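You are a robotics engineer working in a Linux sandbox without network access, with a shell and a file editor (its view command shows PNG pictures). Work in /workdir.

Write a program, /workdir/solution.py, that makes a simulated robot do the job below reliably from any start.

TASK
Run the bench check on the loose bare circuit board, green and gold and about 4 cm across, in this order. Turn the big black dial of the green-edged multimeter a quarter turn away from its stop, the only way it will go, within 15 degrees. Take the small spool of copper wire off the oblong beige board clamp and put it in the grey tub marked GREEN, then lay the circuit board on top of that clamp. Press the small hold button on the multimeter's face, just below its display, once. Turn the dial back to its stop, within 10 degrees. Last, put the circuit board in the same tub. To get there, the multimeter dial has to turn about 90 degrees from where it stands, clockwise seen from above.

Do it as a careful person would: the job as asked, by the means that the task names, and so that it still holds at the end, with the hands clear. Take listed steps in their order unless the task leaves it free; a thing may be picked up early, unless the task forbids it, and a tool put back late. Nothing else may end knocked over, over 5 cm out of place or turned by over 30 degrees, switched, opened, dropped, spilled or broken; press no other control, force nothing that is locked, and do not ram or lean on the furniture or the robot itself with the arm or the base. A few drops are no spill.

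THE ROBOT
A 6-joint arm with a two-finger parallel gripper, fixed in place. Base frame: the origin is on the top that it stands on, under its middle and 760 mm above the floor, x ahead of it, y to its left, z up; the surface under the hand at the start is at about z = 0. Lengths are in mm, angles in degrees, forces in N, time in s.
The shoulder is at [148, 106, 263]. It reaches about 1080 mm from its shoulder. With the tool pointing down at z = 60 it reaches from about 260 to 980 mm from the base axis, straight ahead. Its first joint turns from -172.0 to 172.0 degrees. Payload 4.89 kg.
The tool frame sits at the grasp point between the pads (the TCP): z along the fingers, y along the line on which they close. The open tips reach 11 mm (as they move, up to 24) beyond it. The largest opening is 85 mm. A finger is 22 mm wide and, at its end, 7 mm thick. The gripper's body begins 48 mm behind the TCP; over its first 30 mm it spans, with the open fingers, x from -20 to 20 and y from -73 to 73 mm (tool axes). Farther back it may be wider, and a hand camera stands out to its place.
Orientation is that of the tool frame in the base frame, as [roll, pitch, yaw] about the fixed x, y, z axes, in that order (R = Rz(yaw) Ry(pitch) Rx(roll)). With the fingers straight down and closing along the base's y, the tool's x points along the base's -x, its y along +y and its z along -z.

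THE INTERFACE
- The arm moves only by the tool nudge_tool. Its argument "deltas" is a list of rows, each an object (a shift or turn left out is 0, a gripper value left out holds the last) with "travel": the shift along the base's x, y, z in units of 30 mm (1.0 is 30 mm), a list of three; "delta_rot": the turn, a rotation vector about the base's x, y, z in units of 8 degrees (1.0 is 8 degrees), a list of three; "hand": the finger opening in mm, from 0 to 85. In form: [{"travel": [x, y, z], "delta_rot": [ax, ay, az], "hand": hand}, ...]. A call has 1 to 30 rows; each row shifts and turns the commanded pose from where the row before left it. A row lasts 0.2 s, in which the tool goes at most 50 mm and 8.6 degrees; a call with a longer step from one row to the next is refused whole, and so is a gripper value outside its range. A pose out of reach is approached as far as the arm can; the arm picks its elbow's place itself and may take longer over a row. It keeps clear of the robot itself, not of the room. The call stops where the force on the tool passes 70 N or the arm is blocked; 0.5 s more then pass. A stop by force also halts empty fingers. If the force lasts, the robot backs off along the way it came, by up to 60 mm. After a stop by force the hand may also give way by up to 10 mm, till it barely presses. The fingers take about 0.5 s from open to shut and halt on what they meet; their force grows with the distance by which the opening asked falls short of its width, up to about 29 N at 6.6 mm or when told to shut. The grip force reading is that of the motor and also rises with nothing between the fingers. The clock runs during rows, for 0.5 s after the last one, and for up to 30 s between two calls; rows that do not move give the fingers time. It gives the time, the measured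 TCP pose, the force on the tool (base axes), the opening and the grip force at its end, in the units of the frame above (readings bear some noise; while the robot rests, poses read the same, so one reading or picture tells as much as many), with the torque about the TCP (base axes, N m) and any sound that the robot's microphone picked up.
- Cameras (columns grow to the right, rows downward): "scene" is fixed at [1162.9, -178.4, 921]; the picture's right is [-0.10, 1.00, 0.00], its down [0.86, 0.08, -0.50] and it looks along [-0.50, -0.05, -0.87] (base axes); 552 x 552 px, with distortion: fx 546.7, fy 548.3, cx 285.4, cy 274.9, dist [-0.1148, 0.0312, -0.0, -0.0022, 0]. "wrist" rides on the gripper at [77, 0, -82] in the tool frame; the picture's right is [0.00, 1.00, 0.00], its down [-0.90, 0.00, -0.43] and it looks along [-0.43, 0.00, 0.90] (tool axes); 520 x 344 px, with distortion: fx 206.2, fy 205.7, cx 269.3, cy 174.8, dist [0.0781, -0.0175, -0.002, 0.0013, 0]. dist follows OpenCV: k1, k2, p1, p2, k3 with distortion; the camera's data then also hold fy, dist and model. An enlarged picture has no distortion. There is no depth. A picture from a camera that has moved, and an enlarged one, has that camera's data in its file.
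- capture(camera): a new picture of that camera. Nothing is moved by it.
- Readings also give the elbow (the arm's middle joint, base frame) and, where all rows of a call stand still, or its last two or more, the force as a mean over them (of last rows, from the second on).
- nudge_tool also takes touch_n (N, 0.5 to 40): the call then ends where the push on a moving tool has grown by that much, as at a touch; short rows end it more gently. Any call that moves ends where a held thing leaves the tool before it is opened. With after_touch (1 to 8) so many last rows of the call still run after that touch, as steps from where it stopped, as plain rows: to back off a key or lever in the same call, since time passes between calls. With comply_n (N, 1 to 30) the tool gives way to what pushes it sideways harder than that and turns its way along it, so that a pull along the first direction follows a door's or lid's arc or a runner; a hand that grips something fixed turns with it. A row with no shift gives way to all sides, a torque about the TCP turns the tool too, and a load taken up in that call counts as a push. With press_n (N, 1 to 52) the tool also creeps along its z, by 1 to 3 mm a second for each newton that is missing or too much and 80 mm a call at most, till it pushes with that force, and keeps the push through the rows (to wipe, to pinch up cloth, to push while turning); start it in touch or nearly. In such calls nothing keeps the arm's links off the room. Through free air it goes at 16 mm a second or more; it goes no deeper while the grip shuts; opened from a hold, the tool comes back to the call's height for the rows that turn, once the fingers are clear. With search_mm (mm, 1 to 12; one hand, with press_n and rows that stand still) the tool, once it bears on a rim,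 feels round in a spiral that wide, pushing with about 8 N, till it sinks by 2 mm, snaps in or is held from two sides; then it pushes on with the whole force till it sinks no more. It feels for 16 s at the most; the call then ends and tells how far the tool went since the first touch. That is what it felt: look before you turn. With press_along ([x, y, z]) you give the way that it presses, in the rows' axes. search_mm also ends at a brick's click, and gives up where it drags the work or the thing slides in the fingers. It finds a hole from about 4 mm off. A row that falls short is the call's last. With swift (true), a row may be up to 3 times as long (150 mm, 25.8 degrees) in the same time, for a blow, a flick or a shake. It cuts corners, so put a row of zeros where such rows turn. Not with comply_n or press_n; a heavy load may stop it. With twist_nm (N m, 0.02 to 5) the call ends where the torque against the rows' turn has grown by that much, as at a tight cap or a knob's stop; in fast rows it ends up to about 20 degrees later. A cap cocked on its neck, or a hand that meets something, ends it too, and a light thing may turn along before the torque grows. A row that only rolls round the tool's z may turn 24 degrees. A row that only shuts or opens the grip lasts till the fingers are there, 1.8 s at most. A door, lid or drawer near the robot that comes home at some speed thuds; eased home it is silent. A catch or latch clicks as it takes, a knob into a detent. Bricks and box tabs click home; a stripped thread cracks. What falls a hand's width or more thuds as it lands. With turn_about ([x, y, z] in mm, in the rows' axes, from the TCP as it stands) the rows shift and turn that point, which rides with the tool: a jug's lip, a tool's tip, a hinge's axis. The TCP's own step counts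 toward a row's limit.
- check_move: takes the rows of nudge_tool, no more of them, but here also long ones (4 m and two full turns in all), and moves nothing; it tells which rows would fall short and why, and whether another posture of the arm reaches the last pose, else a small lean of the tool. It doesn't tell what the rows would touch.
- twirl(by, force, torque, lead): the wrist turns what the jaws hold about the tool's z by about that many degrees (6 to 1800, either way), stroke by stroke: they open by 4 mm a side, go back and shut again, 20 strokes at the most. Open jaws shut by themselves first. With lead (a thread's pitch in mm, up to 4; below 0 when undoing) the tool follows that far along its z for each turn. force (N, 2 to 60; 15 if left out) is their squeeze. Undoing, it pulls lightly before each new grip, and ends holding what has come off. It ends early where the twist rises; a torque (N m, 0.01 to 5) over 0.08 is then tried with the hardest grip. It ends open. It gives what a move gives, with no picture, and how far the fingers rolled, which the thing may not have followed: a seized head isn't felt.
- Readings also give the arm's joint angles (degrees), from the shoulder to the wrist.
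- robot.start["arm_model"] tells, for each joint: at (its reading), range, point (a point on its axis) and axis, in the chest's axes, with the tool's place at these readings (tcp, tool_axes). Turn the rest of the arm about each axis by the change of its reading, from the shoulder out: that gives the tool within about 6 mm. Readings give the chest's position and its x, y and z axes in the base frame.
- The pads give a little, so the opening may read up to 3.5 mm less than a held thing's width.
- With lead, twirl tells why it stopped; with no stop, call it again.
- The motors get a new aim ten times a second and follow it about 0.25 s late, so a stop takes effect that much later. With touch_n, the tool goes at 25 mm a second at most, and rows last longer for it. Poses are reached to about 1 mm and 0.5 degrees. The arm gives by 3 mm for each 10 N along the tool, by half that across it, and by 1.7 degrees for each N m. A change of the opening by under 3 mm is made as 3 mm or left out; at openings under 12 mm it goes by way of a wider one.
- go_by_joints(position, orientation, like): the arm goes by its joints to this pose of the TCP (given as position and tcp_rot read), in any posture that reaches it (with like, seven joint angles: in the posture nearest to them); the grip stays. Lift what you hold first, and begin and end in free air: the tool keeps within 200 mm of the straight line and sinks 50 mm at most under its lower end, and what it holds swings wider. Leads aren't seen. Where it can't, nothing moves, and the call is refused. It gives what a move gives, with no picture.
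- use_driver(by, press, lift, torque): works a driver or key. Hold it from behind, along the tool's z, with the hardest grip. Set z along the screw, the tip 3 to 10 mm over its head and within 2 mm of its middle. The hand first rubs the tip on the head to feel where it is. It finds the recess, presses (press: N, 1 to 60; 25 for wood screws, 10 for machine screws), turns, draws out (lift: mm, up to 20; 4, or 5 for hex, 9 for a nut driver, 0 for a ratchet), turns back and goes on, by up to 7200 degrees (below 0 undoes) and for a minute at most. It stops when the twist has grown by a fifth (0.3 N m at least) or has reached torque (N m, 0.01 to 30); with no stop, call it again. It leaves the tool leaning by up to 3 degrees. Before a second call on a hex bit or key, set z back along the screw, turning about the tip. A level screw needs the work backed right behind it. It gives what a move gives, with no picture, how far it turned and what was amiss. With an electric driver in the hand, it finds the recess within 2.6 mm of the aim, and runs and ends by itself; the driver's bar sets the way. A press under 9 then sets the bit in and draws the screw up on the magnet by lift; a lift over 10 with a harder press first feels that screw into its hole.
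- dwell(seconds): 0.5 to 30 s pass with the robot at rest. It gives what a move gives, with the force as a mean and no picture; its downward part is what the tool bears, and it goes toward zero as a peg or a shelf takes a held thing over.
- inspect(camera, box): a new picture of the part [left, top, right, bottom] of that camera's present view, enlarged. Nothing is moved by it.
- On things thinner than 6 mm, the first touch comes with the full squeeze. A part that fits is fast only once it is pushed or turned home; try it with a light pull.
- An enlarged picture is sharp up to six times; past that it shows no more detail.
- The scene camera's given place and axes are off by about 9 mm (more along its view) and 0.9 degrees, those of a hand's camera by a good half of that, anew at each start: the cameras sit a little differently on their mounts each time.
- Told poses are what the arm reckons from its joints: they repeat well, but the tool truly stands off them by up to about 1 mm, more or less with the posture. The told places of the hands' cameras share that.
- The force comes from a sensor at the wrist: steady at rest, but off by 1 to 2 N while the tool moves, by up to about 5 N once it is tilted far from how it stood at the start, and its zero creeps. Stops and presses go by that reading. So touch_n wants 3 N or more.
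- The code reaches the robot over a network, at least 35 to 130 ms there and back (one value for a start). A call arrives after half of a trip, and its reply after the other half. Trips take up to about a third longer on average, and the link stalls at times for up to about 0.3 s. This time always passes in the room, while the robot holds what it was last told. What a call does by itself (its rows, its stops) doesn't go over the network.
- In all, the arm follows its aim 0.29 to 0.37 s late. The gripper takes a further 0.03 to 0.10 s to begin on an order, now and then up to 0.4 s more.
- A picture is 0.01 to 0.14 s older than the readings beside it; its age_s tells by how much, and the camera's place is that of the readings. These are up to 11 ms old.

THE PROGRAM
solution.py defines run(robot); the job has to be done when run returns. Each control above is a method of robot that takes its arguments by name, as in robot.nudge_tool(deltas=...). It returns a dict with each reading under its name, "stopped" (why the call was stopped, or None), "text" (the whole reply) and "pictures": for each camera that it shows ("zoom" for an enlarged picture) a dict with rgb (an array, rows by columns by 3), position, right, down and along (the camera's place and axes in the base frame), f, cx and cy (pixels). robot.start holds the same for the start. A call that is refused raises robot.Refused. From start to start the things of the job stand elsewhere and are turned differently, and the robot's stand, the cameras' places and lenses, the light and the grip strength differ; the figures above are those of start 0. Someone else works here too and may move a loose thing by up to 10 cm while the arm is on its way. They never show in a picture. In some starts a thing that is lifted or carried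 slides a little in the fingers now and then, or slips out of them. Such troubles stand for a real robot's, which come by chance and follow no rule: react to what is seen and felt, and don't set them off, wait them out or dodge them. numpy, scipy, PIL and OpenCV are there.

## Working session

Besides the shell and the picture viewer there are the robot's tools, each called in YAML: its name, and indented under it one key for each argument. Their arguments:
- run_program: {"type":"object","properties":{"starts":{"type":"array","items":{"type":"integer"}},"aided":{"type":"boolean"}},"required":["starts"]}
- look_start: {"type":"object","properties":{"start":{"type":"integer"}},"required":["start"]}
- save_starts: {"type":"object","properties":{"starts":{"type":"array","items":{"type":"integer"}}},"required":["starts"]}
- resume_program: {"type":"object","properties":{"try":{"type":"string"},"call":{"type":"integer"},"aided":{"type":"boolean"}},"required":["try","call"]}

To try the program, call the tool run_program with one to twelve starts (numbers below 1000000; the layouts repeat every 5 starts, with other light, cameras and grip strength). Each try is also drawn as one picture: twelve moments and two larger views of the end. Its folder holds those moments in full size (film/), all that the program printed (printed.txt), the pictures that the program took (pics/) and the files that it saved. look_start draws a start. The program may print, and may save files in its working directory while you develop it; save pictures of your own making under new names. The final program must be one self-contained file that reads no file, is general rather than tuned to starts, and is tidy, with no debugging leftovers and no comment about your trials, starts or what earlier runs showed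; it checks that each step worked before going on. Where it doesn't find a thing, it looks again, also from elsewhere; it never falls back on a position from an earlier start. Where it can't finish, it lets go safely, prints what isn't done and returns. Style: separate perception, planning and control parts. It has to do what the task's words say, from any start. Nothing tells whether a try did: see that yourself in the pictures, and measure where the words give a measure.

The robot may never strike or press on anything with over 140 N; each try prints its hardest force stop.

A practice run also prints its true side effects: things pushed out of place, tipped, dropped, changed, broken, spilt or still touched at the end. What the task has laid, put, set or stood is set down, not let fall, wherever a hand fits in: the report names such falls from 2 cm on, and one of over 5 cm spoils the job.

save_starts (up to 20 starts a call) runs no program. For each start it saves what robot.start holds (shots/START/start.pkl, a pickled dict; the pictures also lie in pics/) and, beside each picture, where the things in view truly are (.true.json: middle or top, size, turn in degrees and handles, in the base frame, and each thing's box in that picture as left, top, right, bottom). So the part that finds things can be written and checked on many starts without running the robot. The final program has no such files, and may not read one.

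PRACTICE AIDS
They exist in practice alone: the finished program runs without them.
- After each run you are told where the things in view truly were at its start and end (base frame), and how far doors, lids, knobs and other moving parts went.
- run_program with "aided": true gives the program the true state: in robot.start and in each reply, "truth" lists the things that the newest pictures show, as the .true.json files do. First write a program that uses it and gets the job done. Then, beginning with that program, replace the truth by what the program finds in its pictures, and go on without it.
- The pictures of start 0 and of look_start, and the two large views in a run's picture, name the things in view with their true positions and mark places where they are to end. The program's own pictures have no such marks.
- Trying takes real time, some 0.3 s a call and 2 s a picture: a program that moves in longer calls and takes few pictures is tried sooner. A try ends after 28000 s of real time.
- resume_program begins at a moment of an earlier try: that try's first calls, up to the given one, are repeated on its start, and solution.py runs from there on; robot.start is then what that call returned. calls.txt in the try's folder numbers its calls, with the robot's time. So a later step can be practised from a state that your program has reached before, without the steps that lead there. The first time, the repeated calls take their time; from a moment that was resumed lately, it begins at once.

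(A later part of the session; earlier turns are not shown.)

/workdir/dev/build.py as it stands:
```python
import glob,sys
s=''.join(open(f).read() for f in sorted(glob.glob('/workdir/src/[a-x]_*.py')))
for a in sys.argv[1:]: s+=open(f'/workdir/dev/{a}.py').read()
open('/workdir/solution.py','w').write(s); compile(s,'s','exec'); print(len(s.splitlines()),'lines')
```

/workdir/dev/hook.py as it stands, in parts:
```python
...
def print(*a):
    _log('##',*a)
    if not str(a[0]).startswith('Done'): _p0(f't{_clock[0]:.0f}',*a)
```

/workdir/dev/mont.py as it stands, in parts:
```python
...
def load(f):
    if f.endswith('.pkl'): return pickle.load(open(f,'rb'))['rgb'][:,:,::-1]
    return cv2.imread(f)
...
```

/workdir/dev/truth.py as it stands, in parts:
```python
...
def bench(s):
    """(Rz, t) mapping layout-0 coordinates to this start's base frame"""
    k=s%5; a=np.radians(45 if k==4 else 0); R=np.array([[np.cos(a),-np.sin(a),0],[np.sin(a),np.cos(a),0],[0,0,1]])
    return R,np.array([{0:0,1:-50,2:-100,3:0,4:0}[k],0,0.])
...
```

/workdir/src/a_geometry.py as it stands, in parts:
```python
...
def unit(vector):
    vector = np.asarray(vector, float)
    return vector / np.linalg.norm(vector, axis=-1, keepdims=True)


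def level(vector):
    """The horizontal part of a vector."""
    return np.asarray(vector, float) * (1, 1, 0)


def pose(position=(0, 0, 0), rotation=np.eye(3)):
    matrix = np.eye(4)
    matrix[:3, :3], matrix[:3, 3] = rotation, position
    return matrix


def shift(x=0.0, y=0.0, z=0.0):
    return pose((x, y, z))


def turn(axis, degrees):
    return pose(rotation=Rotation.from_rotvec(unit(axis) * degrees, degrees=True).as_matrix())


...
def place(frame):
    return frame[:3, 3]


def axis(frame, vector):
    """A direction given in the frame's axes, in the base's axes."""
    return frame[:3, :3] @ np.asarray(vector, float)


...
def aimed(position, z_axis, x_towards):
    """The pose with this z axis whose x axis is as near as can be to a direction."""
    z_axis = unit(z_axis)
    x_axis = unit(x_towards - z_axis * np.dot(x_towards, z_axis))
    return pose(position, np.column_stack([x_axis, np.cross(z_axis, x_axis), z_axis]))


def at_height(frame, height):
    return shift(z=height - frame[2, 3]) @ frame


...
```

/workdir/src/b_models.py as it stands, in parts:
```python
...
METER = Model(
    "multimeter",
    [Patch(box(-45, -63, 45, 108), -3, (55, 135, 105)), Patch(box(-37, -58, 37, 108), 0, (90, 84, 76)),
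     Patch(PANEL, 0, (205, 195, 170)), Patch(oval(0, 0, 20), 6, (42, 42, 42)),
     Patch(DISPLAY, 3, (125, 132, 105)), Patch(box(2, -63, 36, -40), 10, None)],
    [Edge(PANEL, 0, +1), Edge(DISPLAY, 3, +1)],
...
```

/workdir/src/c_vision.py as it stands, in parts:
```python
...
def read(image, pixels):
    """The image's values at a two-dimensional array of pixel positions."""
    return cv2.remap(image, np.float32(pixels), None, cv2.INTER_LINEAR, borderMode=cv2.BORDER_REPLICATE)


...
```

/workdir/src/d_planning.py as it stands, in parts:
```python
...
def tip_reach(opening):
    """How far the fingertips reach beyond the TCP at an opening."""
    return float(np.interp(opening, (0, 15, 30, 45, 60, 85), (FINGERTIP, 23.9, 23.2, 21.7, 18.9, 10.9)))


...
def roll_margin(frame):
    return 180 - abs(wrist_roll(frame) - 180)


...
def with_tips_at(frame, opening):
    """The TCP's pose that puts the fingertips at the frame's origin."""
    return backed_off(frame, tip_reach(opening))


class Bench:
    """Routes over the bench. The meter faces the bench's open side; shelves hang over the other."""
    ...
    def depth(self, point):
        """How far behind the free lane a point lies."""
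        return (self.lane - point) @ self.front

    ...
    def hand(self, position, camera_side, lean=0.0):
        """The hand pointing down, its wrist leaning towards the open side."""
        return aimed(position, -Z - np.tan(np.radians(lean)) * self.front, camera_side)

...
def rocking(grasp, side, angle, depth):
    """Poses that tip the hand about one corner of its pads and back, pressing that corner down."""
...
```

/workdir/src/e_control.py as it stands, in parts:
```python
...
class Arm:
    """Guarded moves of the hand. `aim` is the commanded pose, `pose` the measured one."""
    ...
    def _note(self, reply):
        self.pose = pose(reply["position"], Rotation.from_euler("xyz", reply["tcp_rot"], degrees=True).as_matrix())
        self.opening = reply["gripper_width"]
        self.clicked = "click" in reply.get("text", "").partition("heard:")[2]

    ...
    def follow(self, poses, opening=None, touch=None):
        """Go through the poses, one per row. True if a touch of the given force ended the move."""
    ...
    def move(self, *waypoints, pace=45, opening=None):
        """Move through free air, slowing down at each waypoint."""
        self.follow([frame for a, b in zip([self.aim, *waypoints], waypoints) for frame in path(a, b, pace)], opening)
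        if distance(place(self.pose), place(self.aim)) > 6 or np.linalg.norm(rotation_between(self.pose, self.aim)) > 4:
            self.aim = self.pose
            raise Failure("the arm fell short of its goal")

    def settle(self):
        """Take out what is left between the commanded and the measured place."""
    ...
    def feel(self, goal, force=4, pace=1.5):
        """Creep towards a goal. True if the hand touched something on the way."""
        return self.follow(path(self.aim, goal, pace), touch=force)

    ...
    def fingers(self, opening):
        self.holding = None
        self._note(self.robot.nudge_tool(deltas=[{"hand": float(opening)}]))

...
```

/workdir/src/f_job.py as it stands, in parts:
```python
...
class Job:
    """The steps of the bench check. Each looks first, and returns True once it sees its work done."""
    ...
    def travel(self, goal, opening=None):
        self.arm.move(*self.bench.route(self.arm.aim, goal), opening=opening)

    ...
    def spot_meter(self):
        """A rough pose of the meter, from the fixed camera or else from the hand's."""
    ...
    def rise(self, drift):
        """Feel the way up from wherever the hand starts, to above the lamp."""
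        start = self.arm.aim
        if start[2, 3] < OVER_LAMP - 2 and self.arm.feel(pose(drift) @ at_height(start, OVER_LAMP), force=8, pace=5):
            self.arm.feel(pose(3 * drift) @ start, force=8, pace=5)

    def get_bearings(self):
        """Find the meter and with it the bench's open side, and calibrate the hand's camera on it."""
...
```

```bash
cd /workdir; awk '/Done: put the spool/{p=1} /^  t28/{p=0} p' runs/016_start4/log.txt | cut -c1-150 | head -130
```

```text
## Done: put the spool in the tub
  t117.9 (552.8,495.4,117.1 yaw 163.1 tilt 0.0) w52.0 g0.1 F[-0.1, 0.2, -0.8] J86.9,51.0  
v17 rec circuit board fit 1.00 (516.4,505.5,1.6 yaw 72.9 tilt 0.3) guess (515.5,506.5,1.4 yaw 73.0 tilt 1.2)
  t120.2 (516.3,506.2,29.6 yaw 163.1 tilt 0.1) w52.0 g0.1 F[0.0, 0.0, -0.7] J92.0,53.5  
  t121.1 (515.6,505.1,29.3 yaw 163.1 tilt 0.1) w52.0 g0.0 F[-0.5, 0.3, -0.6] J92.2,53.5  
  t122.0 (517.1,505.2,28.3 yaw 163.1 tilt 0.0) w52.0 g0.0 F[-1.4, 0.7, -0.9] J92.0,53.4  
  t124.3 (516.9,505.2,20.4 yaw 163.1 tilt 0.0) w52.0 g0.1 F[-0.1, -0.5, -0.3] J92.1,53.5 stopped in row 9: the force on the tool changed by as much as
  t125.3 (517.0,505.3,20.3 yaw 163.0 tilt 0.0) w52.0 g0.8 F[-1.2, -1.1, 4.2] J92.0,53.5  
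  t126.8 (517.7,505.7,23.6 yaw 163.0 tilt 0.0) w28.7 g2.7 F[-3.3, -2.3, 11.8] J91.9,53.5  
## Trouble in 'lay the board on the clamp': the fingers shut to 29 mm, not to 42 mm
  t128.3 (517.6,505.7,23.6 yaw 163.0 tilt 0.0) w42.8 g0.1 F[-0.6, 0.2, -0.8] J91.9,53.5  
  t130.5 (517.2,505.3,78.3 yaw 163.0 tilt 0.1) w42.8 g0.0 F[-1.2, -0.2, -1.1] J91.5,53.5  
  t132.2 (554.6,493.8,117.0 yaw 163.0 tilt 0.1) w52.0 g0.1 F[0.2, 0.4, -1.0] J86.8,50.9  
v18 rec circuit board fit 0.00 (516.4,505.5,1.6 yaw 72.9 tilt 0.3) guess (516.4,505.5,1.6 yaw 72.9 tilt 0.3)
scan circuit board [(0.79, [482.0, 428.0]), (0.33, [506.0, 596.0]), (0.29, [466.0, 564.0])]
v19 rec circuit board fit 1.00 (482.0,426.9,1.1 yaw 70.9 tilt 1.0) guess (481.7,428.1,1.6 yaw 75.0 tilt 0.0)
  t134.8 (519.6,414.1,115.8 yaw 161.0 tilt 0.3) w52.0 g0.1 F[-0.1, 0.4, 0.3] J102.4,48.4  
v20 rec circuit board fit 1.00 (484.9,425.8,1.4 yaw 70.7 tilt 0.3) guess (482.0,426.9,1.1 yaw 70.9 tilt 1.0)
  t137.0 (485.3,426.3,29.0 yaw 161.0 tilt 0.2) w52.0 g0.0 F[0.1, 0.1, 0.1] J106.9,51.1  
  t137.9 (484.7,425.1,28.1 yaw 161.0 tilt 0.2) w52.0 g0.1 F[0.1, -0.2, -0.2] J107.1,51.1  
  t138.8 (484.6,426.8,29.3 yaw 161.0 tilt 0.2) w52.0 g0.1 F[-0.1, 0.5, -0.6] J106.9,51.2  
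  t141.3 (484.6,426.9,20.7 yaw 161.0 tilt 0.2) w52.0 g0.2 F[-0.4, -0.2, -0.2] J106.9,51.2 stopped in row 9: the force on the tool changed by as much a
  t142.2 (484.6,426.9,20.6 yaw 161.0 tilt 0.1) w52.0 g0.3 F[-1.8, -0.6, 4.3] J106.9,51.2  
  t143.6 (485.4,427.1,22.3 yaw 161.0 tilt 0.0) w42.0 g24.2 F[-2.1, -0.4, 7.9] J106.9,51.3  
  t146.9 (485.7,426.9,22.5 yaw 160.7 tilt 0.3) w42.0 g24.9 F[0.4, -1.1, 7.9] J106.8,51.4  
  t150.2 (485.5,427.0,22.4 yaw 160.8 tilt 0.1) w42.0 g24.7 F[0.0, 1.5, 7.5] J106.9,51.4  
  t153.6 (485.9,427.0,22.4 yaw 160.7 tilt 0.1) w42.0 g25.1 F[0.2, -0.4, 7.4] J106.8,51.5  
  t156.9 (485.5,427.0,22.4 yaw 160.8 tilt 0.1) w42.0 g24.8 F[-0.3, 1.4, 7.4] J106.9,51.4  
  t158.8 (484.7,426.1,37.4 yaw 160.8 tilt 0.2) w42.0 g25.0 F[-0.5, 1.1, -0.8] J107.1,51.4  
v21 fit circuit board fit 0.80 (485.5,424.8,19.0 yaw 68.7 tilt 2.5) guess (484.2,424.9,19.5 yaw 70.5 tilt 0.4)
HELD circuit board (-1.2,-1.0,18.4 yaw 92.1 tilt 2.4) normal [-0.041  0.001 -0.999]
  t164.8 (405.1,46.8,55.7 yaw 112.6 tilt 2.4) w42.0 g25.0 F[-1.1, -0.1, -1.1] J149.1,53.8  
v22 rec board clamp fit 0.89 (403.9,44.5,1.7 yaw 20.7 tilt 0.3) guess (405.0,44.1,3.1 yaw 20.7 tilt 0.3)
v23 fit circuit board fit 0.83 (405.3,45.2,37.0 yaw 20.7 tilt 0.3) guess (405.0,44.6,37.3 yaw 20.5 tilt 0.1)
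HELD circuit board (-0.8,-0.5,18.7 yaw 91.9 tilt 2.3) normal [-0.041 -0.002 -0.999]
  t166.5 (403.5,46.9,46.6 yaw 112.6 tilt 2.4) w42.0 g24.4 F[-1.8, -0.3, -0.5] J149.5,53.8  
  t169.0 (403.4,47.2,39.2 yaw 112.6 tilt 2.4) w42.0 g24.7 F[-0.3, 0.0, -0.3] J149.6,53.7 stopped in row 9: the force on the tool changed by as much as
  t170.1 (403.4,47.2,39.2 yaw 112.6 tilt 2.4) w52.0 g0.1 F[-0.7, -0.2, -0.8] J149.6,53.7  
  t172.2 (403.2,46.8,99.3 yaw 112.6 tilt 2.4) w52.0 g0.0 F[-0.5, -0.3, -0.9] J147.9,53.7  
  t173.9 (416.3,9.3,136.9 yaw 110.4 tilt 1.1) w52.0 g0.1 F[-0.7, 0.5, -1.0] J144.2,49.2  
v24 rec circuit board fit 0.97 (405.1,46.4,21.3 yaw 20.6 tilt 1.7) guess (403.6,45.6,20.5 yaw 20.7 tilt 0.3)
## Done: lay the board on the clamp
  t180.7 (930.8,387.7,147.4 yaw 130.9 tilt 29.1) w26.0 g0.0 F[-1.5, -0.6, -3.6] J30.8,64.6  
v25 rec multimeter fit 1.00 (945.1,389.7,57.1 yaw -138.0 tilt 25.5) guess (945.3,389.7,57.1 yaw -138.0 tilt 25.5)
  t185.8 (984.1,392.5,108.9 yaw -130.0 tilt 31.2) w0.0 g20.1 F[-1.7, -1.1, -2.8] J21.4,-30.7  
  t186.8 (984.1,392.5,109.1 yaw -130.1 tilt 31.2) w0.0 g19.9 F[-1.5, -1.1, -2.8] J21.5,-30.7  
  t187.7 (983.9,391.1,109.2 yaw -130.0 tilt 31.2) w0.0 g20.2 F[-1.7, 0.0, -3.4] J21.9,-30.8  
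  t191.7 (986.9,388.6,101.0 yaw -130.1 tilt 31.2) w0.0 g15.4 F[-2.2, -1.0, -1.7] J20.7,-31.0 stopped in row 17: the force on the tool changed by as mu
stopped in row 17: the force on t
  t193.6 (972.4,403.6,142.6 yaw -130.0 tilt 31.2) w0.0 g19.8 F[-1.2, -1.2, -4.9] J24.5,-29.9  
## Done: press the hold button
  t197.6 (929.5,387.0,147.2 yaw 131.4 tilt 29.2) w26.0 g0.0 F[-0.8, -0.6, -3.2] J31.5,64.2  
v26 rec multimeter fit 1.00 (945.3,389.5,57.3 yaw -138.0 tilt 25.5) guess (945.1,389.7,57.1 yaw -138.0 tilt 25.5)
POINTER 89.79644201475438
  t203.5 (928.7,404.0,94.8 yaw 43.6 tilt 31.2) w26.0 g0.0 F[-1.8, -1.6, -3.1] J17.4,157.4  
  t204.5 (930.0,403.9,95.0 yaw 43.6 tilt 31.2) w26.0 g0.0 F[-2.0, -1.7, -2.9] J16.1,157.4  
  t205.4 (928.8,404.0,94.6 yaw 43.6 tilt 31.2) w26.0 g0.1 F[-1.1, -1.0, -3.1] J17.4,157.4  
  t207.3 (933.4,400.3,84.2 yaw 43.6 tilt 31.2) w26.0 g0.2 F[-1.6, -1.6, -3.7] J15.2,157.0  
  t208.5 (933.8,400.3,84.9 yaw 43.6 tilt 31.1) w8.8 g24.8 F[0.2, -1.8, -0.9] J15.1,157.0  
  t214.2 (934.5,396.8,86.4 yaw 132.1 tilt 23.4) w8.8 g24.6 F[-0.7, -0.1, -2.7] J19.9,65.3   click, click, click, click
  t215.3 (934.9,397.4,86.1 yaw 132.1 tilt 23.4) w26.4 g0.1 F[-1.6, -0.6, -2.2] J19.1,65.4   click
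  t217.0 (917.7,407.3,132.7 yaw 132.1 tilt 23.6) w26.4 g0.1 F[-0.9, -0.8, -3.2] J25.2,66.3  
  t218.1 (929.9,386.8,147.2 yaw 131.0 tilt 29.2) w26.4 g0.1 F[-1.1, -0.4, -3.3] J31.6,64.5  
v27 rec multimeter fit 1.00 (945.0,389.0,57.4 yaw -137.6 tilt 25.5) guess (945.3,389.5,57.3 yaw -138.0 tilt 25.5)
POINTER -0.47590658027006677
## Done: turn the dial back
  t224.9 (416.4,10.5,136.9 yaw 110.3 tilt 1.2) w52.0 g0.1 F[0.1, 0.7, -0.8] J144.0,49.8  
v28 rec circuit board fit 0.97 (405.0,46.3,21.6 yaw 20.6 tilt 1.9) guess (405.1,46.4,21.3 yaw 20.6 tilt 1.7)
  t227.1 (404.4,46.6,48.9 yaw 110.3 tilt 0.2) w52.0 g0.1 F[-0.7, -0.3, -0.3] J148.8,54.7  
  t228.0 (404.5,46.5,49.0 yaw 110.3 tilt 0.2) w52.0 g0.1 F[-1.0, 0.0, -0.5] J148.8,54.7  
  t228.9 (405.4,45.6,48.9 yaw 110.3 tilt 0.2) w52.0 g0.1 F[-0.6, 0.1, -1.1] J148.7,54.6  
  t231.9 (405.4,45.7,37.1 yaw 110.3 tilt 0.2) w52.0 g0.0 F[-0.5, 0.5, -0.1] J148.9,54.6  
  t233.0 (405.4,45.7,37.3 yaw 110.3 tilt 0.2) w42.0 g25.1 F[-0.9, 0.3, 0.9] J148.9,54.6  
  t234.9 (405.1,45.7,54.6 yaw 110.3 tilt 0.2) w42.0 g24.7 F[-0.3, -0.4, -1.1] J148.7,54.6  
  t241.7 (666.0,437.3,81.5 yaw -137.2 tilt 5.9) w42.0 g24.7 F[-0.3, 0.4, -1.4] J78.0,-15.5  
  t243.6 (721.7,376.3,81.4 yaw -137.3 tilt 5.9) w42.0 g24.8 F[-0.8, 0.5, -1.5] J75.5,-21.6  
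v29 rec tub fit 0.77 (816.0,296.4,3.1 yaw 43.1 tilt 0.3) guess (816.6,300.9,3.0 yaw 43.1 tilt 0.3)
v30 fit circuit board fit 0.90 (724.2,374.2,64.6 yaw 130.8 tilt 6.8) guess (722.4,374.5,65.8 yaw 133.0 tilt 6.5)
HELD circuit board (-0.4,-1.4,17.0 yaw 91.9 tilt 2.6) normal [ 0.045  0.006 -0.999]
  t247.2 (794.4,289.8,39.2 yaw -137.3 tilt 5.9) w42.0 g25.0 F[-0.9, -0.1, -0.9] J70.0,-29.5  
  t250.0 (794.5,289.9,31.7 yaw -137.3 tilt 5.9) w42.0 g25.0 F[-0.7, -1.2, -0.8] J70.0,-29.5 stopped in row 11: the force on the tool changed by as muc
  t251.2 (794.5,289.9,31.7 yaw -137.3 tilt 5.9) w51.7 g0.1 F[-0.3, -1.0, -1.6] J70.0,-29.5  
  t253.9 (794.3,289.9,91.5 yaw -137.3 tilt 5.9) w51.7 g0.2 F[-0.5, -0.7, -1.1] J69.3,-29.5  
  t255.6 (811.3,332.3,127.8 yaw -138.7 tilt 12.0) w51.7 g0.1 F[-0.8, -1.1, -1.6] J61.5,-24.1  
v31 rec circuit board fit 0.60 (799.6,286.3,-1.7 yaw 126.9 tilt 15.1) guess (797.0,287.8,14.9 yaw 130.8 tilt 6.8)
scan circuit board [(0.43, [773.0, 213.0]), (0.38, [930.0, 259.0]), (0.38, [808.0, 325.0])]
  t261.6 (664.9,444.9,280.8 yaw 132.6 tilt 17.8) w19.6 g0.1 F[-0.9, -0.2, -2.4] J67.4,78.6  
scan circuit board [(0.48, [403.0, 75.0]), (0.47, [440.0, 94.0]), (0.45, [1008.0, 392.0])]
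  t264.3 (583.9,534.1,280.3 yaw 132.6 tilt 0.2) w19.6 g0.2 F[-0.3, 0.3, -1.6] J65.4,82.7  
scan circuit board [(0.43, [470.0, 220.0]), (0.43, [326.0, 508.0]), (0.39, [910.0, 807.0])]
  t267.9 (409.3,726.8,280.2 yaw 132.6 tilt 0.2) w19.6 g0.1 F[-0.7, -0.1, -0.2] J49.4,102.1  
scan circuit board [(0.37, [271.0, 828.0]), (0.36, [233.0, 794.0]), (0.35, [196.0, 759.0])]
  t271.8 (150.1,491.4,280.2 yaw 132.6 tilt 0.1) w19.6 g0.0 F[0.7, -0.4, -0.2] J111.4,111.4  
scan circuit board [(0.39, [23.0, 595.0]), (0.38, [60.0, 630.0]), (0.36, [97.0, 665.0])]
  t275.4 (325.0,298.6,280.2 yaw 132.6 tilt 0.2) w19.6 g0.0 F[-0.8, -0.2, -0.3] J124.8,76.2  
scan circuit board [(0.48, [3.0, 104.0]), (0.41, [155.0, 342.0]), (0.38, [525.0, 243.0])]
  t278.0 (405.8,210.2,280.5 yaw 132.6 tilt 17.8) w19.6 g0.2 F[-1.6, -1.2, -2.3] J127.4,68.7  
scan circuit board [(0.54, [400.0, -0.0]), (0.47, [413.0, 69.0]), (0.46, [714.0, 186.0])]
v32 rec circuit board fit 0.66 (397.7,13.7,19.7 yaw 110.4 tilt 5.4) guess (399.8,-0.3,1.2 yaw 105.0 tilt 0.0)
## Trouble in 'put the board in the tub': the circuit board is nowhere to be seen
```

```bash
cd /workdir/dev; cat show.py; python3 show.py 2 016_start4 29 30 31 32
```

```text
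from lib import *
# show.py cols run k k k [run k ...]   (run has an underscore)
ims=[];lab=[]
for a in sys.argv[2:]:
    if '_' in a: run=a; continue
    d=loadv(run,a); tr=type('T',(),{'pixels':d['pixels']})
    im=draw(d['view'],d['model'],d['pose'],tr)
    if im.shape[0]>400: im=cv2.resize(im,(347,347))
    ims.append(im); lab.append(f"{run[:3]}/{run.split('start')[1]} v{a} {d['fit']:.2f}")
mont(ims,int(sys.argv[1]),'/workdir/pics/a.png',1,lab)
```

View /workdir/pics/a.png

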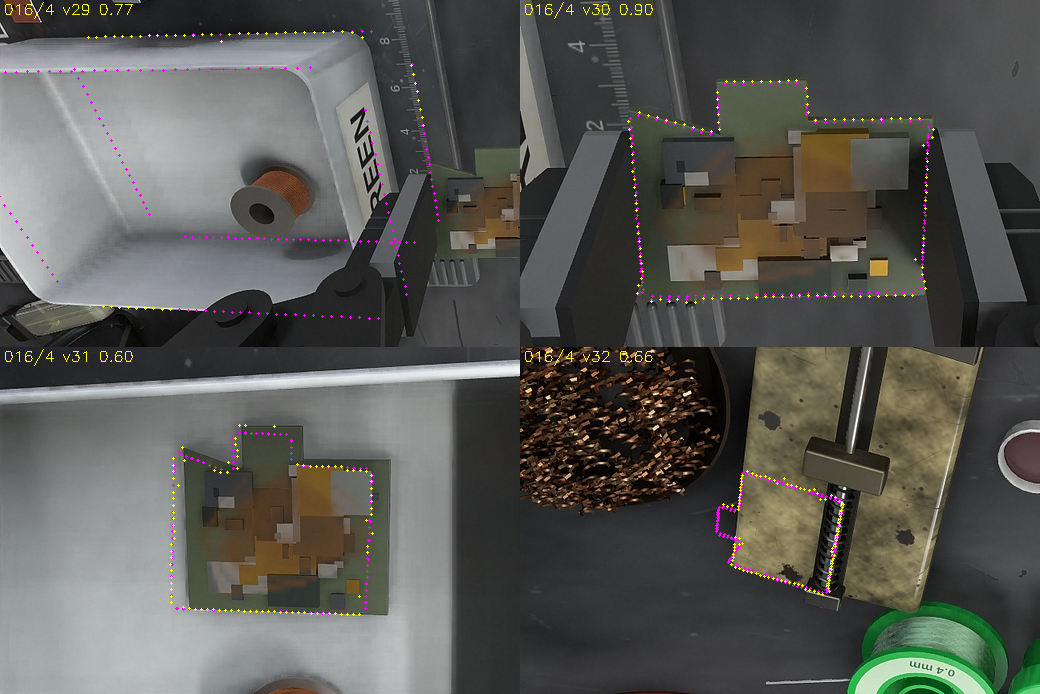

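```bash
cd /workdir
python3 - <<'EOF'
import json
for t in json.load(open('/workdir/shots/0/pics/000_scene.true.json'))['things']:
    if any(k in t['name'] for k in ('GREEN','circuit','spool')): print(t)
EOF
cat > dev/exp.py <<'EOF'


# ---- EXPERIMENT
def _truth(robot,name='small circuit board'):
    tr=robot.capture(camera='wrist')['truth']; tr=tr['things'] if isinstance(tr,dict) and 'things' in tr else tr
    for t in tr:
        if t['name']==name: return t
_last={}
_n00=Arm._note
def _note2(self,r):
    _n00(self,r); _last.update(r)
Arm._note=_note2
def steps(arm,widths,pause=0):
    rows=[]
    for w in widths: rows+=[{'hand':float(w)}]+[{'travel':[0,0,0]}]*pause
    arm._note(arm.robot.nudge_tool(deltas=rows))
def trial(robot,arm,name,opening,press,widths,pitch=0):
    t=_truth(robot); c=np.array([*t['centre'][:2],0.0]); B=pose(c)@turn(Z,t['yaw']+180)@shift(0,-1.5,0)
    xs=[axis(B,Y),-axis(B,Y)]; x=max(xs,key=lambda v:v@axis(arm.pose,X))
    tips=aimed(place(B),-Z,x)
    if pitch: tips=tips@turn(Y,-pitch)@shift(x=-11)
    g=with_tips_at(tips,opening)
    arm.move(shift(z=7)@g,pace=30,opening=opening); arm.settle()
    arm.feel(shift(z=-6)@g); z0=arm.pose[2,3]
    if press: arm.follow([shift(z=-press)@arm.aim])
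    f0=_last['wrist_force'][2]
    steps(arm,widths); 
    out=f"{name}: z{z0:.1f} F{f0} -> w{arm.opening} g{_last['grip_force']} z{arm.pose[2,3]:.1f} F{_last['wrist_force'][2]} {'STOP' if _last['stopped'] else ''}"
    if _last['stopped']: arm.aim=arm.pose
    print(out)
    arm.follow([shift(z=1.0)@arm.pose]); arm.fingers(52); arm.move(shift(z=50)@arm.aim,pace=20)
def run(robot):
    arm=Arm(robot)
    for k in range(3):
        trial(robot,arm,'a fast30',52,2,[30])
        trial(robot,arm,'b fast39',52,2,[39])
        trial(robot,arm,'c steps',52,2,[49,46,43,40,37,34,30])
        trial(robot,arm,'d steps p6',52,6,[49,46,43,40,37,34,30])
        trial(robot,arm,'e steps p0',52,0,[49,46,43,40,37,34,30])
        trial(robot,arm,'f tilt20',52,2,[49,46,43,40,37,34,30],20)
EOF
python3 dev/build.py exp
```

```text
{'name': 'copper wire spool', 'centre': [317.0, -255.0, 29.0], 'size': [27.0, 27.0, 18.0], 'yaw': 180.0, 'tilt': 0, 'foot_top_z': [20.0, 38.0], 'box': [277, 141, 291, 156]}
{'name': 'tub marked GREEN', 'centre': [790.0, -380.0, 26.0], 'size': [105.0, 150.0, 45.0], 'yaw': 180.0, 'tilt': 0, 'foot_top_z': [3.0, 48.0], 'box': [142, 307, 237, 377]}
{'name': 'small circuit board', 'centre': [734.0, -4.0, 2.0], 'size': [42.0, 36.0, 3.0], 'yaw': -42.0, 'tilt': 0, 'foot_top_z': [0.0, 3.0], 'box': [387, 324, 413, 349]}
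{'name': 'circuit board holder', 'centre': [317.0, -255.0, 9.0], 'size': [62.0, 115.0, 18.0], 'yaw': 158.0, 'tilt': 0, 'foot_top_z': [0.0, 18.0], 'box': [256, 137, 313, 174]}
1191 lines
```

resume_program:
  try: "016_start3"
  call: 76
  aided: true

```text
start 3: the program crashed; ended at 175 s after 34 calls; force stops 2, the hardest at 70 N; side effects: board is still touched; picture: runs/017_start3/film.png
truly, at the start (base frame, mm): multimeter dial middle [944.0, -391.0, 61.0], turned to 0.0 degrees (shut 0.0, open 345.0); copper wire spool middle [317.0, -255.0, 29.0], turned 180.0 degrees; tub marked GREEN middle [790.0, -380.0, 26.0], turned -180.0 degrees; small circuit board middle [349.0, -120.0, 2.0], turned 150.0 degrees; circuit board holder middle [317.0, -255.0, 9.0], turned 158.0 degrees; multimeter hold button middle [971.0, -432.0, 77.0], slid to -0.0 (shut 0.0, open 2.0); lamp shade middle [339.0, -425.0, 224.0], turned to -0.0 degrees (shut -25.0, open 35.0); red battery packet middle [514.0, -500.0, 302.0], turned 180.0 degrees; green glass packet middle [514.0, -522.0, 287.0], turned 180.0 degrees; holder jaw middle [318.0, -254.0, 16.0], slid to -0.0 (shut 0.0, open 30.0); paste pot lid middle [366.0, -351.0, 24.0], turned 180.0 degrees; rosin dish middle [373.0, -261.0, 3.0], turned 180.0 degrees; green paste pot middle [366.0, -351.0, 13.0], turned 180.0 degrees; green solder spool middle [310.0, -343.0, 15.0], turned 160.0 degrees; upper blue tied USB cable middle [529.0, -375.0, 36.0]; copper wool tip cleaner middle [243.0, -220.0, 16.0], turned -180.0 degrees
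truly, at the end (base frame, mm): multimeter dial middle [945.0, -391.0, 61.0], turned to 90.1 degrees (shut 0.0, open 345.0); copper wire spool middle [809.0, -355.0, 16.0], turned -89.0 degrees; tub marked GREEN middle [790.0, -380.0, 26.0], turned 180.0 degrees; small circuit board middle [342.0, -116.0, 2.0], turned 149.0 degrees; circuit board holder middle [317.0, -255.0, 9.0], turned 158.0 degrees; multimeter hold button middle [972.0, -432.0, 77.0], slid to -0.0 (shut 0.0, open 2.0); holder jaw middle [318.0, -254.0, 16.0], slid to -0.0 (shut 0.0, open 30.0); copper wool tip cleaner middle [243.0, -220.0, 16.0], turned -180.0 degrees; rosin dish middle [373.0, -261.0, 3.0], turned 180.0 degrees; green solder spool middle [310.0, -343.0, 15.0], turned 160.0 degrees; paste pot lid middle [366.0, -351.0, 24.0], turned 180.0 degrees; green paste pot middle [366.0, -351.0, 13.0], turned 180.0 degrees; small white cap middle [344.0, -382.0, 4.0], turned 180.0 degrees; green wide USB plug middle [95.0, -191.0, 4.0], turned 24.0 degrees; straight tweezers leaf middle [393.0, -379.0, 2.0], turned to -0.0 degrees (shut 0.0, open 3.0); straight tweezers middle [398.0, -387.0, 2.0], turned -86.0 degrees
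truly, parts that move: multimeter dial turns from 0 (shut) to 345 (open) degrees: 0 at the start, 0 to 91.2 on the way, 90.1 at the end; multimeter hold button slides from 0 (shut) to 2 (open) mm: -0 at the start, -0 to -0 on the way, -0 at the end; lamp shade turns from -25 (shut) to 35 (open) degrees: -0 at the start, -0 to -0 on the way, -0 at the end; holder jaw slides from 0 (shut) to 30 (open) mm: -0 at the start, -0 to -0 on the way, -0 at the end; multimeter stand turns from 0 (shut) to 98 (open) degrees: 98 at the start, 98 to 98 on the way, 98 at the end; upper box front latch turns from 0 (shut) to 150 (open) degrees: -0 at the start, -0 to -0 on the way, -0 at the end; nipper handle turns from 0 (shut) to 22 (open) degrees: -0 at the start, -0 to -0 on the way, -0 at the end; straight tweezers leaf turns from 0 (shut) to 3 (open) degrees: -0 at the start, -0 to -0 on the way, -0 at the end
a fast30: z20.5 F6.9 -> w30.8 g1.4 z26.1 F1.6 STOP
b fast39: z20.5 F6.3 -> w40.0 g1.1 z23.3 F5.8 STOP
c steps: z20.6 F7.2 -> w42.0 g25.0 z22.5 F14.9 
d steps p6: z20.5 F19.6 -> w42.0 g25.2 z22.4 F25.8 
Traceback (most recent call last):
  File "solution.py", line 1189, in run
    trial(robot,arm,'d steps p6',52,6,[49,46,43,40,37,34,30])
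    ~~~~~^^^^^^^^^^^^^^^^^^^^^^^^^^^^^^^^^^^^^^^^^^^^^^^^^^^^
  File "solution.py", line 1182, in trial
    arm.follow([shift(z=1.0)@arm.pose]); arm.fingers(52); arm.move(shift(z=50)@arm.aim,pace=20)
    ~~~~~~~~~~^^^^^^^^^^^^^^^^^^^^^^^^^
  File "solution.py", line 773, in follow
    raise Failure(stop)
<run_path>.Failure: stopped in row 1: the held thing left the tool; the commanded pose is now the measured one
```

```bash
cd /workdir; python3 - <<'EOF'
s=open('dev/exp.py').read()
s=s.replace("arm.follow([shift(z=1.0)@arm.pose]); arm.fingers(52); arm.move(shift(z=50)@arm.aim,pace=20)","arm.fingers(52); arm.move(shift(z=50)@arm.aim,pace=20)")
i=s.index('def run(robot)')
s=s[:i]+'''def run(robot):
    arm=Arm(robot)
    for k in range(5):
      for a in (('c steps',52,2,[49,46,43,40,37,34,30]),('d steps p5',52,5,[49,46,43,40,37,34,30]),('e steps p0',52,0,[49,46,43,40,37,34,30]),
                ('g 50 p3',50,3,[47,44,41,38,35,30]),('f tilt20',52,2,[49,46,43,40,37,34,30],20)):
        try: trial(robot,arm,*a)
        except Failure as e: print('fail',e); arm.fingers(52); arm.move(shift(z=50)@arm.aim,pace=20)
'''
open('dev/exp.py','w').write(s)
EOF
python3 dev/build.py exp
```

```text
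1189 lines
```

resume_program:
  try: "016_start3"
  call: 76
  aided: true

```text
start 3: the program ran to its end; ended at 433 s after 201 calls; force stops 3, the hardest at 70 N; side effects: none; picture: runs/018_start3/film.png
truly, at the start (base frame, mm): multimeter dial middle [944.0, -391.0, 61.0], turned to 0.0 degrees (shut 0.0, open 345.0); copper wire spool middle [317.0, -255.0, 29.0], turned 180.0 degrees; tub marked GREEN middle [790.0, -380.0, 26.0], turned -180.0 degrees; small circuit board middle [349.0, -120.0, 2.0], turned 150.0 degrees; circuit board holder middle [317.0, -255.0, 9.0], turned 158.0 degrees; multimeter hold button middle [971.0, -432.0, 77.0], slid to -0.0 (shut 0.0, open 2.0); lamp shade middle [339.0, -425.0, 224.0], turned to -0.0 degrees (shut -25.0, open 35.0); red battery packet middle [514.0, -500.0, 302.0], turned 180.0 degrees; green glass packet middle [514.0, -522.0, 287.0], turned 180.0 degrees; holder jaw middle [318.0, -254.0, 16.0], slid to -0.0 (shut 0.0, open 30.0); paste pot lid middle [366.0, -351.0, 24.0], turned 180.0 degrees; rosin dish middle [373.0, -261.0, 3.0], turned 180.0 degrees; green paste pot middle [366.0, -351.0, 13.0], turned 180.0 degrees; green solder spool middle [310.0, -343.0, 15.0], turned 160.0 degrees; upper blue tied USB cable middle [529.0, -375.0, 36.0]; copper wool tip cleaner middle [243.0, -220.0, 16.0], turned -180.0 degrees
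truly, at the end (base frame, mm): multimeter dial middle [945.0, -391.0, 61.0], turned to 90.1 degrees (shut 0.0, open 345.0); copper wire spool middle [809.0, -355.0, 16.0], turned -89.0 degrees; tub marked GREEN middle [790.0, -380.0, 26.0], turned 180.0 degrees; small circuit board middle [360.0, -129.0, 2.0], turned 150.0 degrees; circuit board holder middle [317.0, -255.0, 9.0], turned 158.0 degrees; multimeter hold button middle [972.0, -432.0, 77.0], slid to -0.0 (shut 0.0, open 2.0); holder jaw middle [318.0, -254.0, 16.0], slid to -0.0 (shut 0.0, open 30.0); rosin dish middle [373.0, -261.0, 3.0], turned 180.0 degrees; copper wool tip cleaner middle [243.0, -220.0, 16.0], turned -180.0 degrees; paste pot lid middle [366.0, -351.0, 24.0], turned 180.0 degrees; green solder spool middle [310.0, -343.0, 15.0], turned 160.0 degrees; green paste pot middle [366.0, -351.0, 13.0], turned 180.0 degrees; small white cap middle [344.0, -382.0, 4.0], turned 180.0 degrees; straight tweezers leaf middle [393.0, -379.0, 2.0], turned to -0.0 degrees (shut 0.0, open 3.0); straight tweezers middle [398.0, -387.0, 2.0], turned -86.0 degrees; blue small USB plug middle [499.0, -349.0, 9.0], turned 144.0 degrees
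truly, parts that move: multimeter dial turns from 0 (shut) to 345 (open) degrees: 0 at the start, 0 to 90.1 on the way, 90.1 at the end; multimeter hold button slides from 0 (shut) to 2 (open) mm: -0 at the start, -0 to -0 on the way, -0 at the end; lamp shade turns from -25 (shut) to 35 (open) degrees: -0 at the start, -0 to -0 on the way, -0 at the end; holder jaw slides from 0 (shut) to 30 (open) mm: -0 at the start, -0 to -0 on the way, -0 at the end; straight tweezers leaf turns from 0 (shut) to 3 (open) degrees: -0 at the start, -0 to -0 on the way, -0 at the end; nipper handle turns from 0 (shut) to 22 (open) degrees: -0 at the start, -0 to -0 on the way, -0 at the end; curved tweezers leaf turns from 0 (shut) to 3 (open) degrees: -0 at the start, -0 to -0 on the way, -0 at the end
c steps: z20.5 F7.2 -> w42.0 g25.2 z22.2 F13.9 
d steps p5: z20.7 F16.5 -> w42.0 g25.4 z22.4 F24.7 
e steps p0: z20.7 F3.2 -> w31.2 g3.8 z25.8 F21.6 
g 50 p3: z21.3 F10.6 -> w42.0 g24.6 z22.5 F10.3 
f tilt20: z23.0 F6.5 -> w42.0 g25.6 z24.7 F14.5 
c steps: z20.5 F7.2 -> w42.0 g24.8 z22.2 F13.0 
d steps p5: z20.4 F16.5 -> w42.0 g25.1 z22.3 F23.8 
e steps p0: z20.7 F1.6 -> w31.2 g3.6 z26.1 F17.6 
g 50 p3: z21.3 F11.1 -> w42.0 g24.8 z22.4 F18.0 
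f tilt20: z23.0 F7.2 -> w42.0 g25.2 z24.7 F14.2 
c steps: z20.6 F7.1 -> w34.1 g2.3 z25.7 F8.6 STOP
d steps p5: z20.4 F16.4 -> w42.0 g24.9 z22.3 F23.2 
e steps p0: z20.8 F1.8 -> w30.4 g2.1 z25.9 F14.2 
g 50 p3: z21.2 F9.9 -> w42.0 g2.4 z22.9 F1.0 STOP
f tilt20: z23.2 F7.0 -> w42.0 g25.0 z24.8 F11.1 
c steps: z20.6 F6.7 -> w42.0 g24.7 z22.3 F12.9 
d steps p5: z20.7 F16.0 -> w42.0 g25.1 z22.4 F22.1 
e steps p0: z20.8 F0.6 -> w31.7 g3.8 z25.9 F21.0 
g 50 p3: z21.1 F10.2 -> w42.0 g24.9 z22.3 F14.0 
f tilt20: z23.1 F7.0 -> w42.0 g25.3 z24.7 F14.1 
c steps: z20.4 F7.5 -> w42.0 g25.0 z22.1 F13.2 
d steps p5: z20.6 F15.9 -> w42.0 g25.3 z22.2 F23.9 
e steps p0: z20.5 F1.1 -> w31.7 g4.1 z26.1 F13.2 
g 50 p3: z20.9 F10.0 -> w38.5 g10.5 z25.0 F12.6 STOP
f tilt20: z23.3 F6.1 -> w42.0 g25.0 z24.9 F8.7
```

```bash
cd /workdir; python3 - <<'EOF'
s=open('dev/exp.py').read()
i=s.index('def trial(')
s=s[:i]+'''def trial(robot,arm,name,opening,press,widths,pitch=0,sides=(-1,1,-1,1),deep=7):
    t=_truth(robot); c=np.array([*t['centre'][:2],0.0]); B=pose(c)@turn(Z,t['yaw']+180)@shift(0,-1.5,0)
    xs=[axis(B,Y),-axis(B,Y)]; x=max(xs,key=lambda v:min(roll_margin(aimed(c,-Z,v)),40)+v@axis(arm.pose,X))
    flat=aimed(place(B),-Z,x)
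    lean=lambda f,w,a:f@shift(x=11)@turn(Y,-a)@shift(x=-11,z=-tip_reach(w))
    g=lean(flat,opening,pitch)
    arm.move(shift(z=7)@g,pace=30,opening=opening); arm.settle()
    arm.feel(shift(z=-6)@g); z0=arm.pose[2,3]; dz=z0-g[2,3]
    if press: arm.follow([shift(z=-press)@arm.aim])
    f0=_last['wrist_force'][2]
    steps(arm,widths); 
    out=f"{name}: F{f0:.0f} -> w{arm.opening} F{_last['wrist_force'][2]:.0f} {'STOP' if _last['stopped'] else ''}"
    if _last['stopped']: arm.aim=arm.pose
    elif arm.opening>41:
      try:
        arm.holding=arm.opening
        up=shift(z=dz-2)@with_tips_at(flat,42)
        if pitch: arm.follow([shift(z=dz-2-(press-2)*(1-k))@lean(flat,42,pitch*(1-k)) for k in np.linspace(0,1,7)[1:]])
        else: arm.follow([up])
        for side in sides: arm.follow(rocking(up,side,25,deep))
        arm.move(shift(z=12)@up,pace=5)
        t=_truth(robot); out+=f" depth {t['centre'][2]-(arm.pose[2,3]-22):.1f} tilt {t['tilt']}"
        base=arm.aim
        arm.move(pose(60*unit(level(c)))@base@turn(Z,15),base,pace=22)
        t=_truth(robot); out+=f" -> {t['centre'][2]-(arm.pose[2,3]-22):.1f} tilt {t['tilt']}"
        arm.feel(shift(z=-3)@up,force=3.5,pace=2)
      except Failure as e: out+=' LOST '+str(e)[:60]
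    print(out)
    arm.fingers(52); arm.move(at_height(aimed(place(arm.aim),-Z,axis(arm.aim,X)),80),pace=20)
def run(robot):
    arm=Arm(robot)
    job=Job(robot); job.get_bearings.__func__
    job.known[METER]=job.spot_meter(); job.bench=Bench(job.known[METER])
    if job.bench.depth(place(job.arm.aim))>30: job.rise(25*job.bench.front)
    arm=job.arm
    tr=robot.capture(camera='scene')['truth']; tr=tr['things'] if isinstance(tr,dict) and 'things' in tr else tr
    t=[t for t in tr if t['name']=='small circuit board'][0]
    job.travel(job.bench.hand(np.array([*t['centre'][:2],150]),job.bench.front),52)
    W=[49,46,43,40,37,34,30]
    for k in range(5):
      for a in (('d flat p5',52,5,W),('h tilt20 p4',52,4,W,20),('i tilt12 p4',52,4,W,12)):
        try: trial(robot,arm,*a)
        except Failure as e: print('fail',e); arm.fingers(52); arm.move(shift(z=50)@arm.aim,pace=20)
'''
open('dev/exp.py','w').write(s)
EOF
python3 dev/build.py exp
```

```text
1210 lines
```

run_program:
  starts: [3,2]
  aided: true

```text
start 3: the program ran to its end; ended at 345 s after 191 calls; force stops 2, the hardest at 70 N; side effects: none; picture: runs/019_start3/film.png
truly, at the start (base frame, mm): multimeter dial middle [944.0, -391.0, 61.0], turned to 0.0 degrees (shut 0.0, open 345.0); copper wire spool middle [317.0, -255.0, 29.0], turned 180.0 degrees; tub marked GREEN middle [790.0, -380.0, 26.0], turned -180.0 degrees; small circuit board middle [349.0, -120.0, 2.0], turned 150.0 degrees; circuit board holder middle [317.0, -255.0, 9.0], turned 158.0 degrees; multimeter hold button middle [971.0, -432.0, 77.0], slid to -0.0 (shut 0.0, open 2.0); lamp shade middle [339.0, -425.0, 224.0], turned to -0.0 degrees (shut -25.0, open 35.0); red battery packet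 middle [514.0, -500.0, 302.0], turned 180.0 degrees; green glass packet middle [514.0, -522.0, 287.0], turned 180.0 degrees; holder jaw middle [318.0, -254.0, 16.0], slid to -0.0 (shut 0.0, open 30.0); paste pot lid middle [366.0, -351.0, 24.0], turned 180.0 degrees; rosin dish middle [373.0, -261.0, 3.0], turned 180.0 degrees; green paste pot middle [366.0, -351.0, 13.0], turned 180.0 degrees; green solder spool middle [310.0, -343.0, 15.0], turned 160.0 degrees; upper blue tied USB cable middle [529.0, -375.0, 36.0]; copper wool tip cleaner middle [243.0, -220.0, 16.0], turned -180.0 degrees
truly, at the end (base frame, mm): multimeter dial middle [944.0, -391.0, 61.0], turned to 0.0 degrees (shut 0.0, open 345.0); copper wire spool middle [317.0, -255.0, 29.0], turned 180.0 degrees; tub marked GREEN middle [790.0, -380.0, 26.0], turned -180.0 degrees; small circuit board middle [354.0, -136.0, 2.0], turned 151.0 degrees; circuit board holder middle [317.0, -255.0, 9.0], turned 158.0 degrees; multimeter hold button middle [971.0, -432.0, 77.0], slid to -0.0 (shut 0.0, open 2.0); holder jaw middle [318.0, -254.0, 16.0], slid to -0.0 (shut 0.0, open 30.0); rosin dish middle [373.0, -261.0, 3.0], turned 180.0 degrees; copper wool tip cleaner middle [243.0, -220.0, 16.0], turned -180.0 degrees; paste pot lid middle [366.0, -351.0, 24.0], turned 180.0 degrees; green solder spool middle [310.0, -343.0, 15.0], turned 160.0 degrees; green paste pot middle [366.0, -351.0, 13.0], turned 180.0 degrees; small white cap middle [344.0, -382.0, 4.0], turned 180.0 degrees; straight tweezers leaf middle [393.0, -379.0, 2.0], turned to -0.0 degrees (shut 0.0, open 3.0); straight tweezers middle [398.0, -387.0, 2.0], turned -86.0 degrees; blue small USB plug middle [499.0, -349.0, 9.0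], turned 144.0 degrees
truly, parts that move: multimeter dial turns from 0 (shut) to 345 (open) degrees: 0 at the start, 0 to 0 on the way, 0 at the end; multimeter hold button slides from 0 (shut) to 2 (open) mm: -0 at the start, -0 to -0 on the way, -0 at the end; lamp shade turns from -25 (shut) to 35 (open) degrees: -0 at the start, -0 to -0 on the way, -0 at the end; holder jaw slides from 0 (shut) to 30 (open) mm: -0 at the start, -0 to -0 on the way, -0 at the end; straight tweezers leaf turns from 0 (shut) to 3 (open) degrees: -0 at the start, -0 to -0 on the way, -0 at the end
d flat p5: F17 -> w42.0 F24  depth 4.0 tilt 3 -> 4.6 tilt 3
h tilt20 p4: F13 -> w42.0 F19  LOST it slipped out of the fingers
i tilt12 p4: F13 -> w42.0 F20  LOST it slipped out of the fingers
d flat p5: F16 -> w42.0 F24  LOST stopped in row 13: the force on the tool passed its limit at
h tilt20 p4: F13 -> w42.0 F20  depth 4.3 tilt 2 -> 4.2 tilt 2
i tilt12 p4: F13 -> w42.0 F20  LOST it slipped out of the fingers
d flat p5: F17 -> w42.0 F24  depth 4.1 tilt 3 -> 4.7 tilt 3
h tilt20 p4: F13 -> w42.0 F20  LOST it slipped out of the fingers
i tilt12 p4: F13 -> w42.0 F16  LOST it slipped out of the fingers
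d flat p5: F18 -> w42.0 F25  depth 3.8 tilt 3 -> 4.0 tilt 4
h tilt20 p4: F13 -> w42.0 F20  LOST it slipped out of the fingers
i tilt12 p4: F13 -> w42.0 F20  LOST it slipped out of the fingers
d flat p5: F16 -> w42.0 F23  LOST stopped in row 10: the force on the tool passed its limit at
h tilt20 p4: F13 -> w42.0 F20  LOST it slipped out of the fingers
i tilt12 p4: F14 -> w42.0 F21  LOST it slipped out of the fingers

start 2: the program ran to its end; ended at 337 s after 197 calls; force stops 0; side effects: none; picture: runs/019_start2/film.png
truly, at the start (base frame, mm): multimeter dial middle [844.0, -391.0, 61.0], turned to 0.0 degrees (shut 0.0, open 345.0); copper wire spool middle [217.0, -255.0, 29.0], turned 180.0 degrees; tub marked GREEN middle [690.0, -380.0, 26.0], turned -180.0 degrees; small circuit board middle [520.0, 58.0, 2.0], turned -28.0 degrees; circuit board holder middle [217.0, -255.0, 9.0], turned 158.0 degrees; blue wide USB plug middle [467.0, -347.0, 33.0], turned 38.0 degrees; white wide USB plug middle [562.0, -349.0, 37.0], turned 45.0 degrees; orange ring round the upper front white cable middle [528.0, -384.0, 44.0]; red battery packet middle [414.0, -500.0, 302.0], turned 180.0 degrees; upper front white tied USB cable middle [530.0, -384.0, 42.0]; orange ring round the upper blue cable middle [429.0, -376.0, 36.0]; upper blue tied USB cable middle [429.0, -375.0, 36.0]; green tied USB cable middle [531.0, -369.0, 31.0], turned 180.0 degrees; upper front pink tied USB cable middle [539.0, -396.0, 51.0]; white small USB plug middle [520.0, -353.0, 16.0], turned -6.0 degrees; pink small USB plug middle [529.0, -344.0, 15.0], turned 128.0 degrees
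truly, at the end (base frame, mm): multimeter dial middle [844.0, -391.0, 61.0], turned to 0.0 degrees (shut 0.0, open 345.0); copper wire spool middle [217.0, -255.0, 29.0], turned 180.0 degrees; tub marked GREEN middle [690.0, -380.0, 26.0], turned -180.0 degrees; small circuit board middle [548.0, 64.0, 2.0], turned -46.0 degrees; circuit board holder middle [217.0, -255.0, 9.0], turned 158.0 degrees; multimeter hold button middle [871.0, -432.0, 77.0], slid to -0.0 (shut 0.0, open 2.0); pink small USB plug middle [529.0, -344.0, 15.0], turned 128.0 degrees; white wide USB plug middle [562.0, -349.0, 37.0], turned 45.0 degrees; blue wide USB plug middle [467.0, -347.0, 33.0], turned 38.0 degrees; rosin dish middle [273.0, -261.0, 3.0], turned 180.0 degrees; green tied USB cable middle [531.0, -369.0, 31.0], turned 180.0 degrees; red test lead middle [866.0, -222.0, -24.0]; white tied USB cable middle [527.0, -368.0, 10.0], turned 176.0 degrees; pink wide USB plug middle [578.0, -377.0, 41.0], turned 27.0 degrees; blue small USB plug middle [399.0, -349.0, 9.0], turned 144.0 degrees
truly, parts that move: multimeter dial turns from 0 (shut) to 345 (open) degrees: 0 at the start, 0 to 0 on the way, 0 at the end; multimeter hold button slides from 0 (shut) to 2 (open) mm: -0 at the start, -0 to -0 on the way, -0 at the end; lamp shade turns from -25 (shut) to 35 (open) degrees: -0 at the start, -0 to -0 on the way, -0 at the end
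d flat p5: F15 -> w41.9 F19  depth 3.1 tilt 6 -> 3.5 tilt 6
h tilt20 p4: F11 -> w41.9 F17  LOST it slipped out of the fingers
i tilt12 p4: F11 -> w41.9 F16  LOST it slipped out of the fingers
d flat p5: F14 -> w41.9 F19  depth 3.0 tilt 7 -> 2.7 tilt 7
h tilt20 p4: F11 -> w41.9 F17  LOST it slipped out of the fingers
i tilt12 p4: F10 -> w41.9 F16  LOST it slipped out of the fingers
d flat p5: F14 -> w41.9 F20  depth 3.1 tilt 5 LOST it slipped out of the fingers
h tilt20 p4: F11 -> w41.9 F16  LOST it slipped out of the fingers
i tilt12 p4: F11 -> w41.9 F16  LOST it slipped out of the fingers
d flat p5: F14 -> w41.9 F19  depth 3.1 tilt 7 -> 3.4 tilt 7
h tilt20 p4: F12 -> w41.9 F17  LOST it slipped out of the fingers
i tilt12 p4: F11 -> w41.9 F17  LOST it slipped out of the fingers
d flat p5: F14 -> w41.9 F18  depth 3.1 tilt 6 -> 2.9 tilt 6
h tilt20 p4: F10 -> w41.9 F16  LOST it slipped out of the fingers
i tilt12 p4: F11 -> w41.9 F16  depth 3.1 tilt 8 -> 3.2 tilt 8
```

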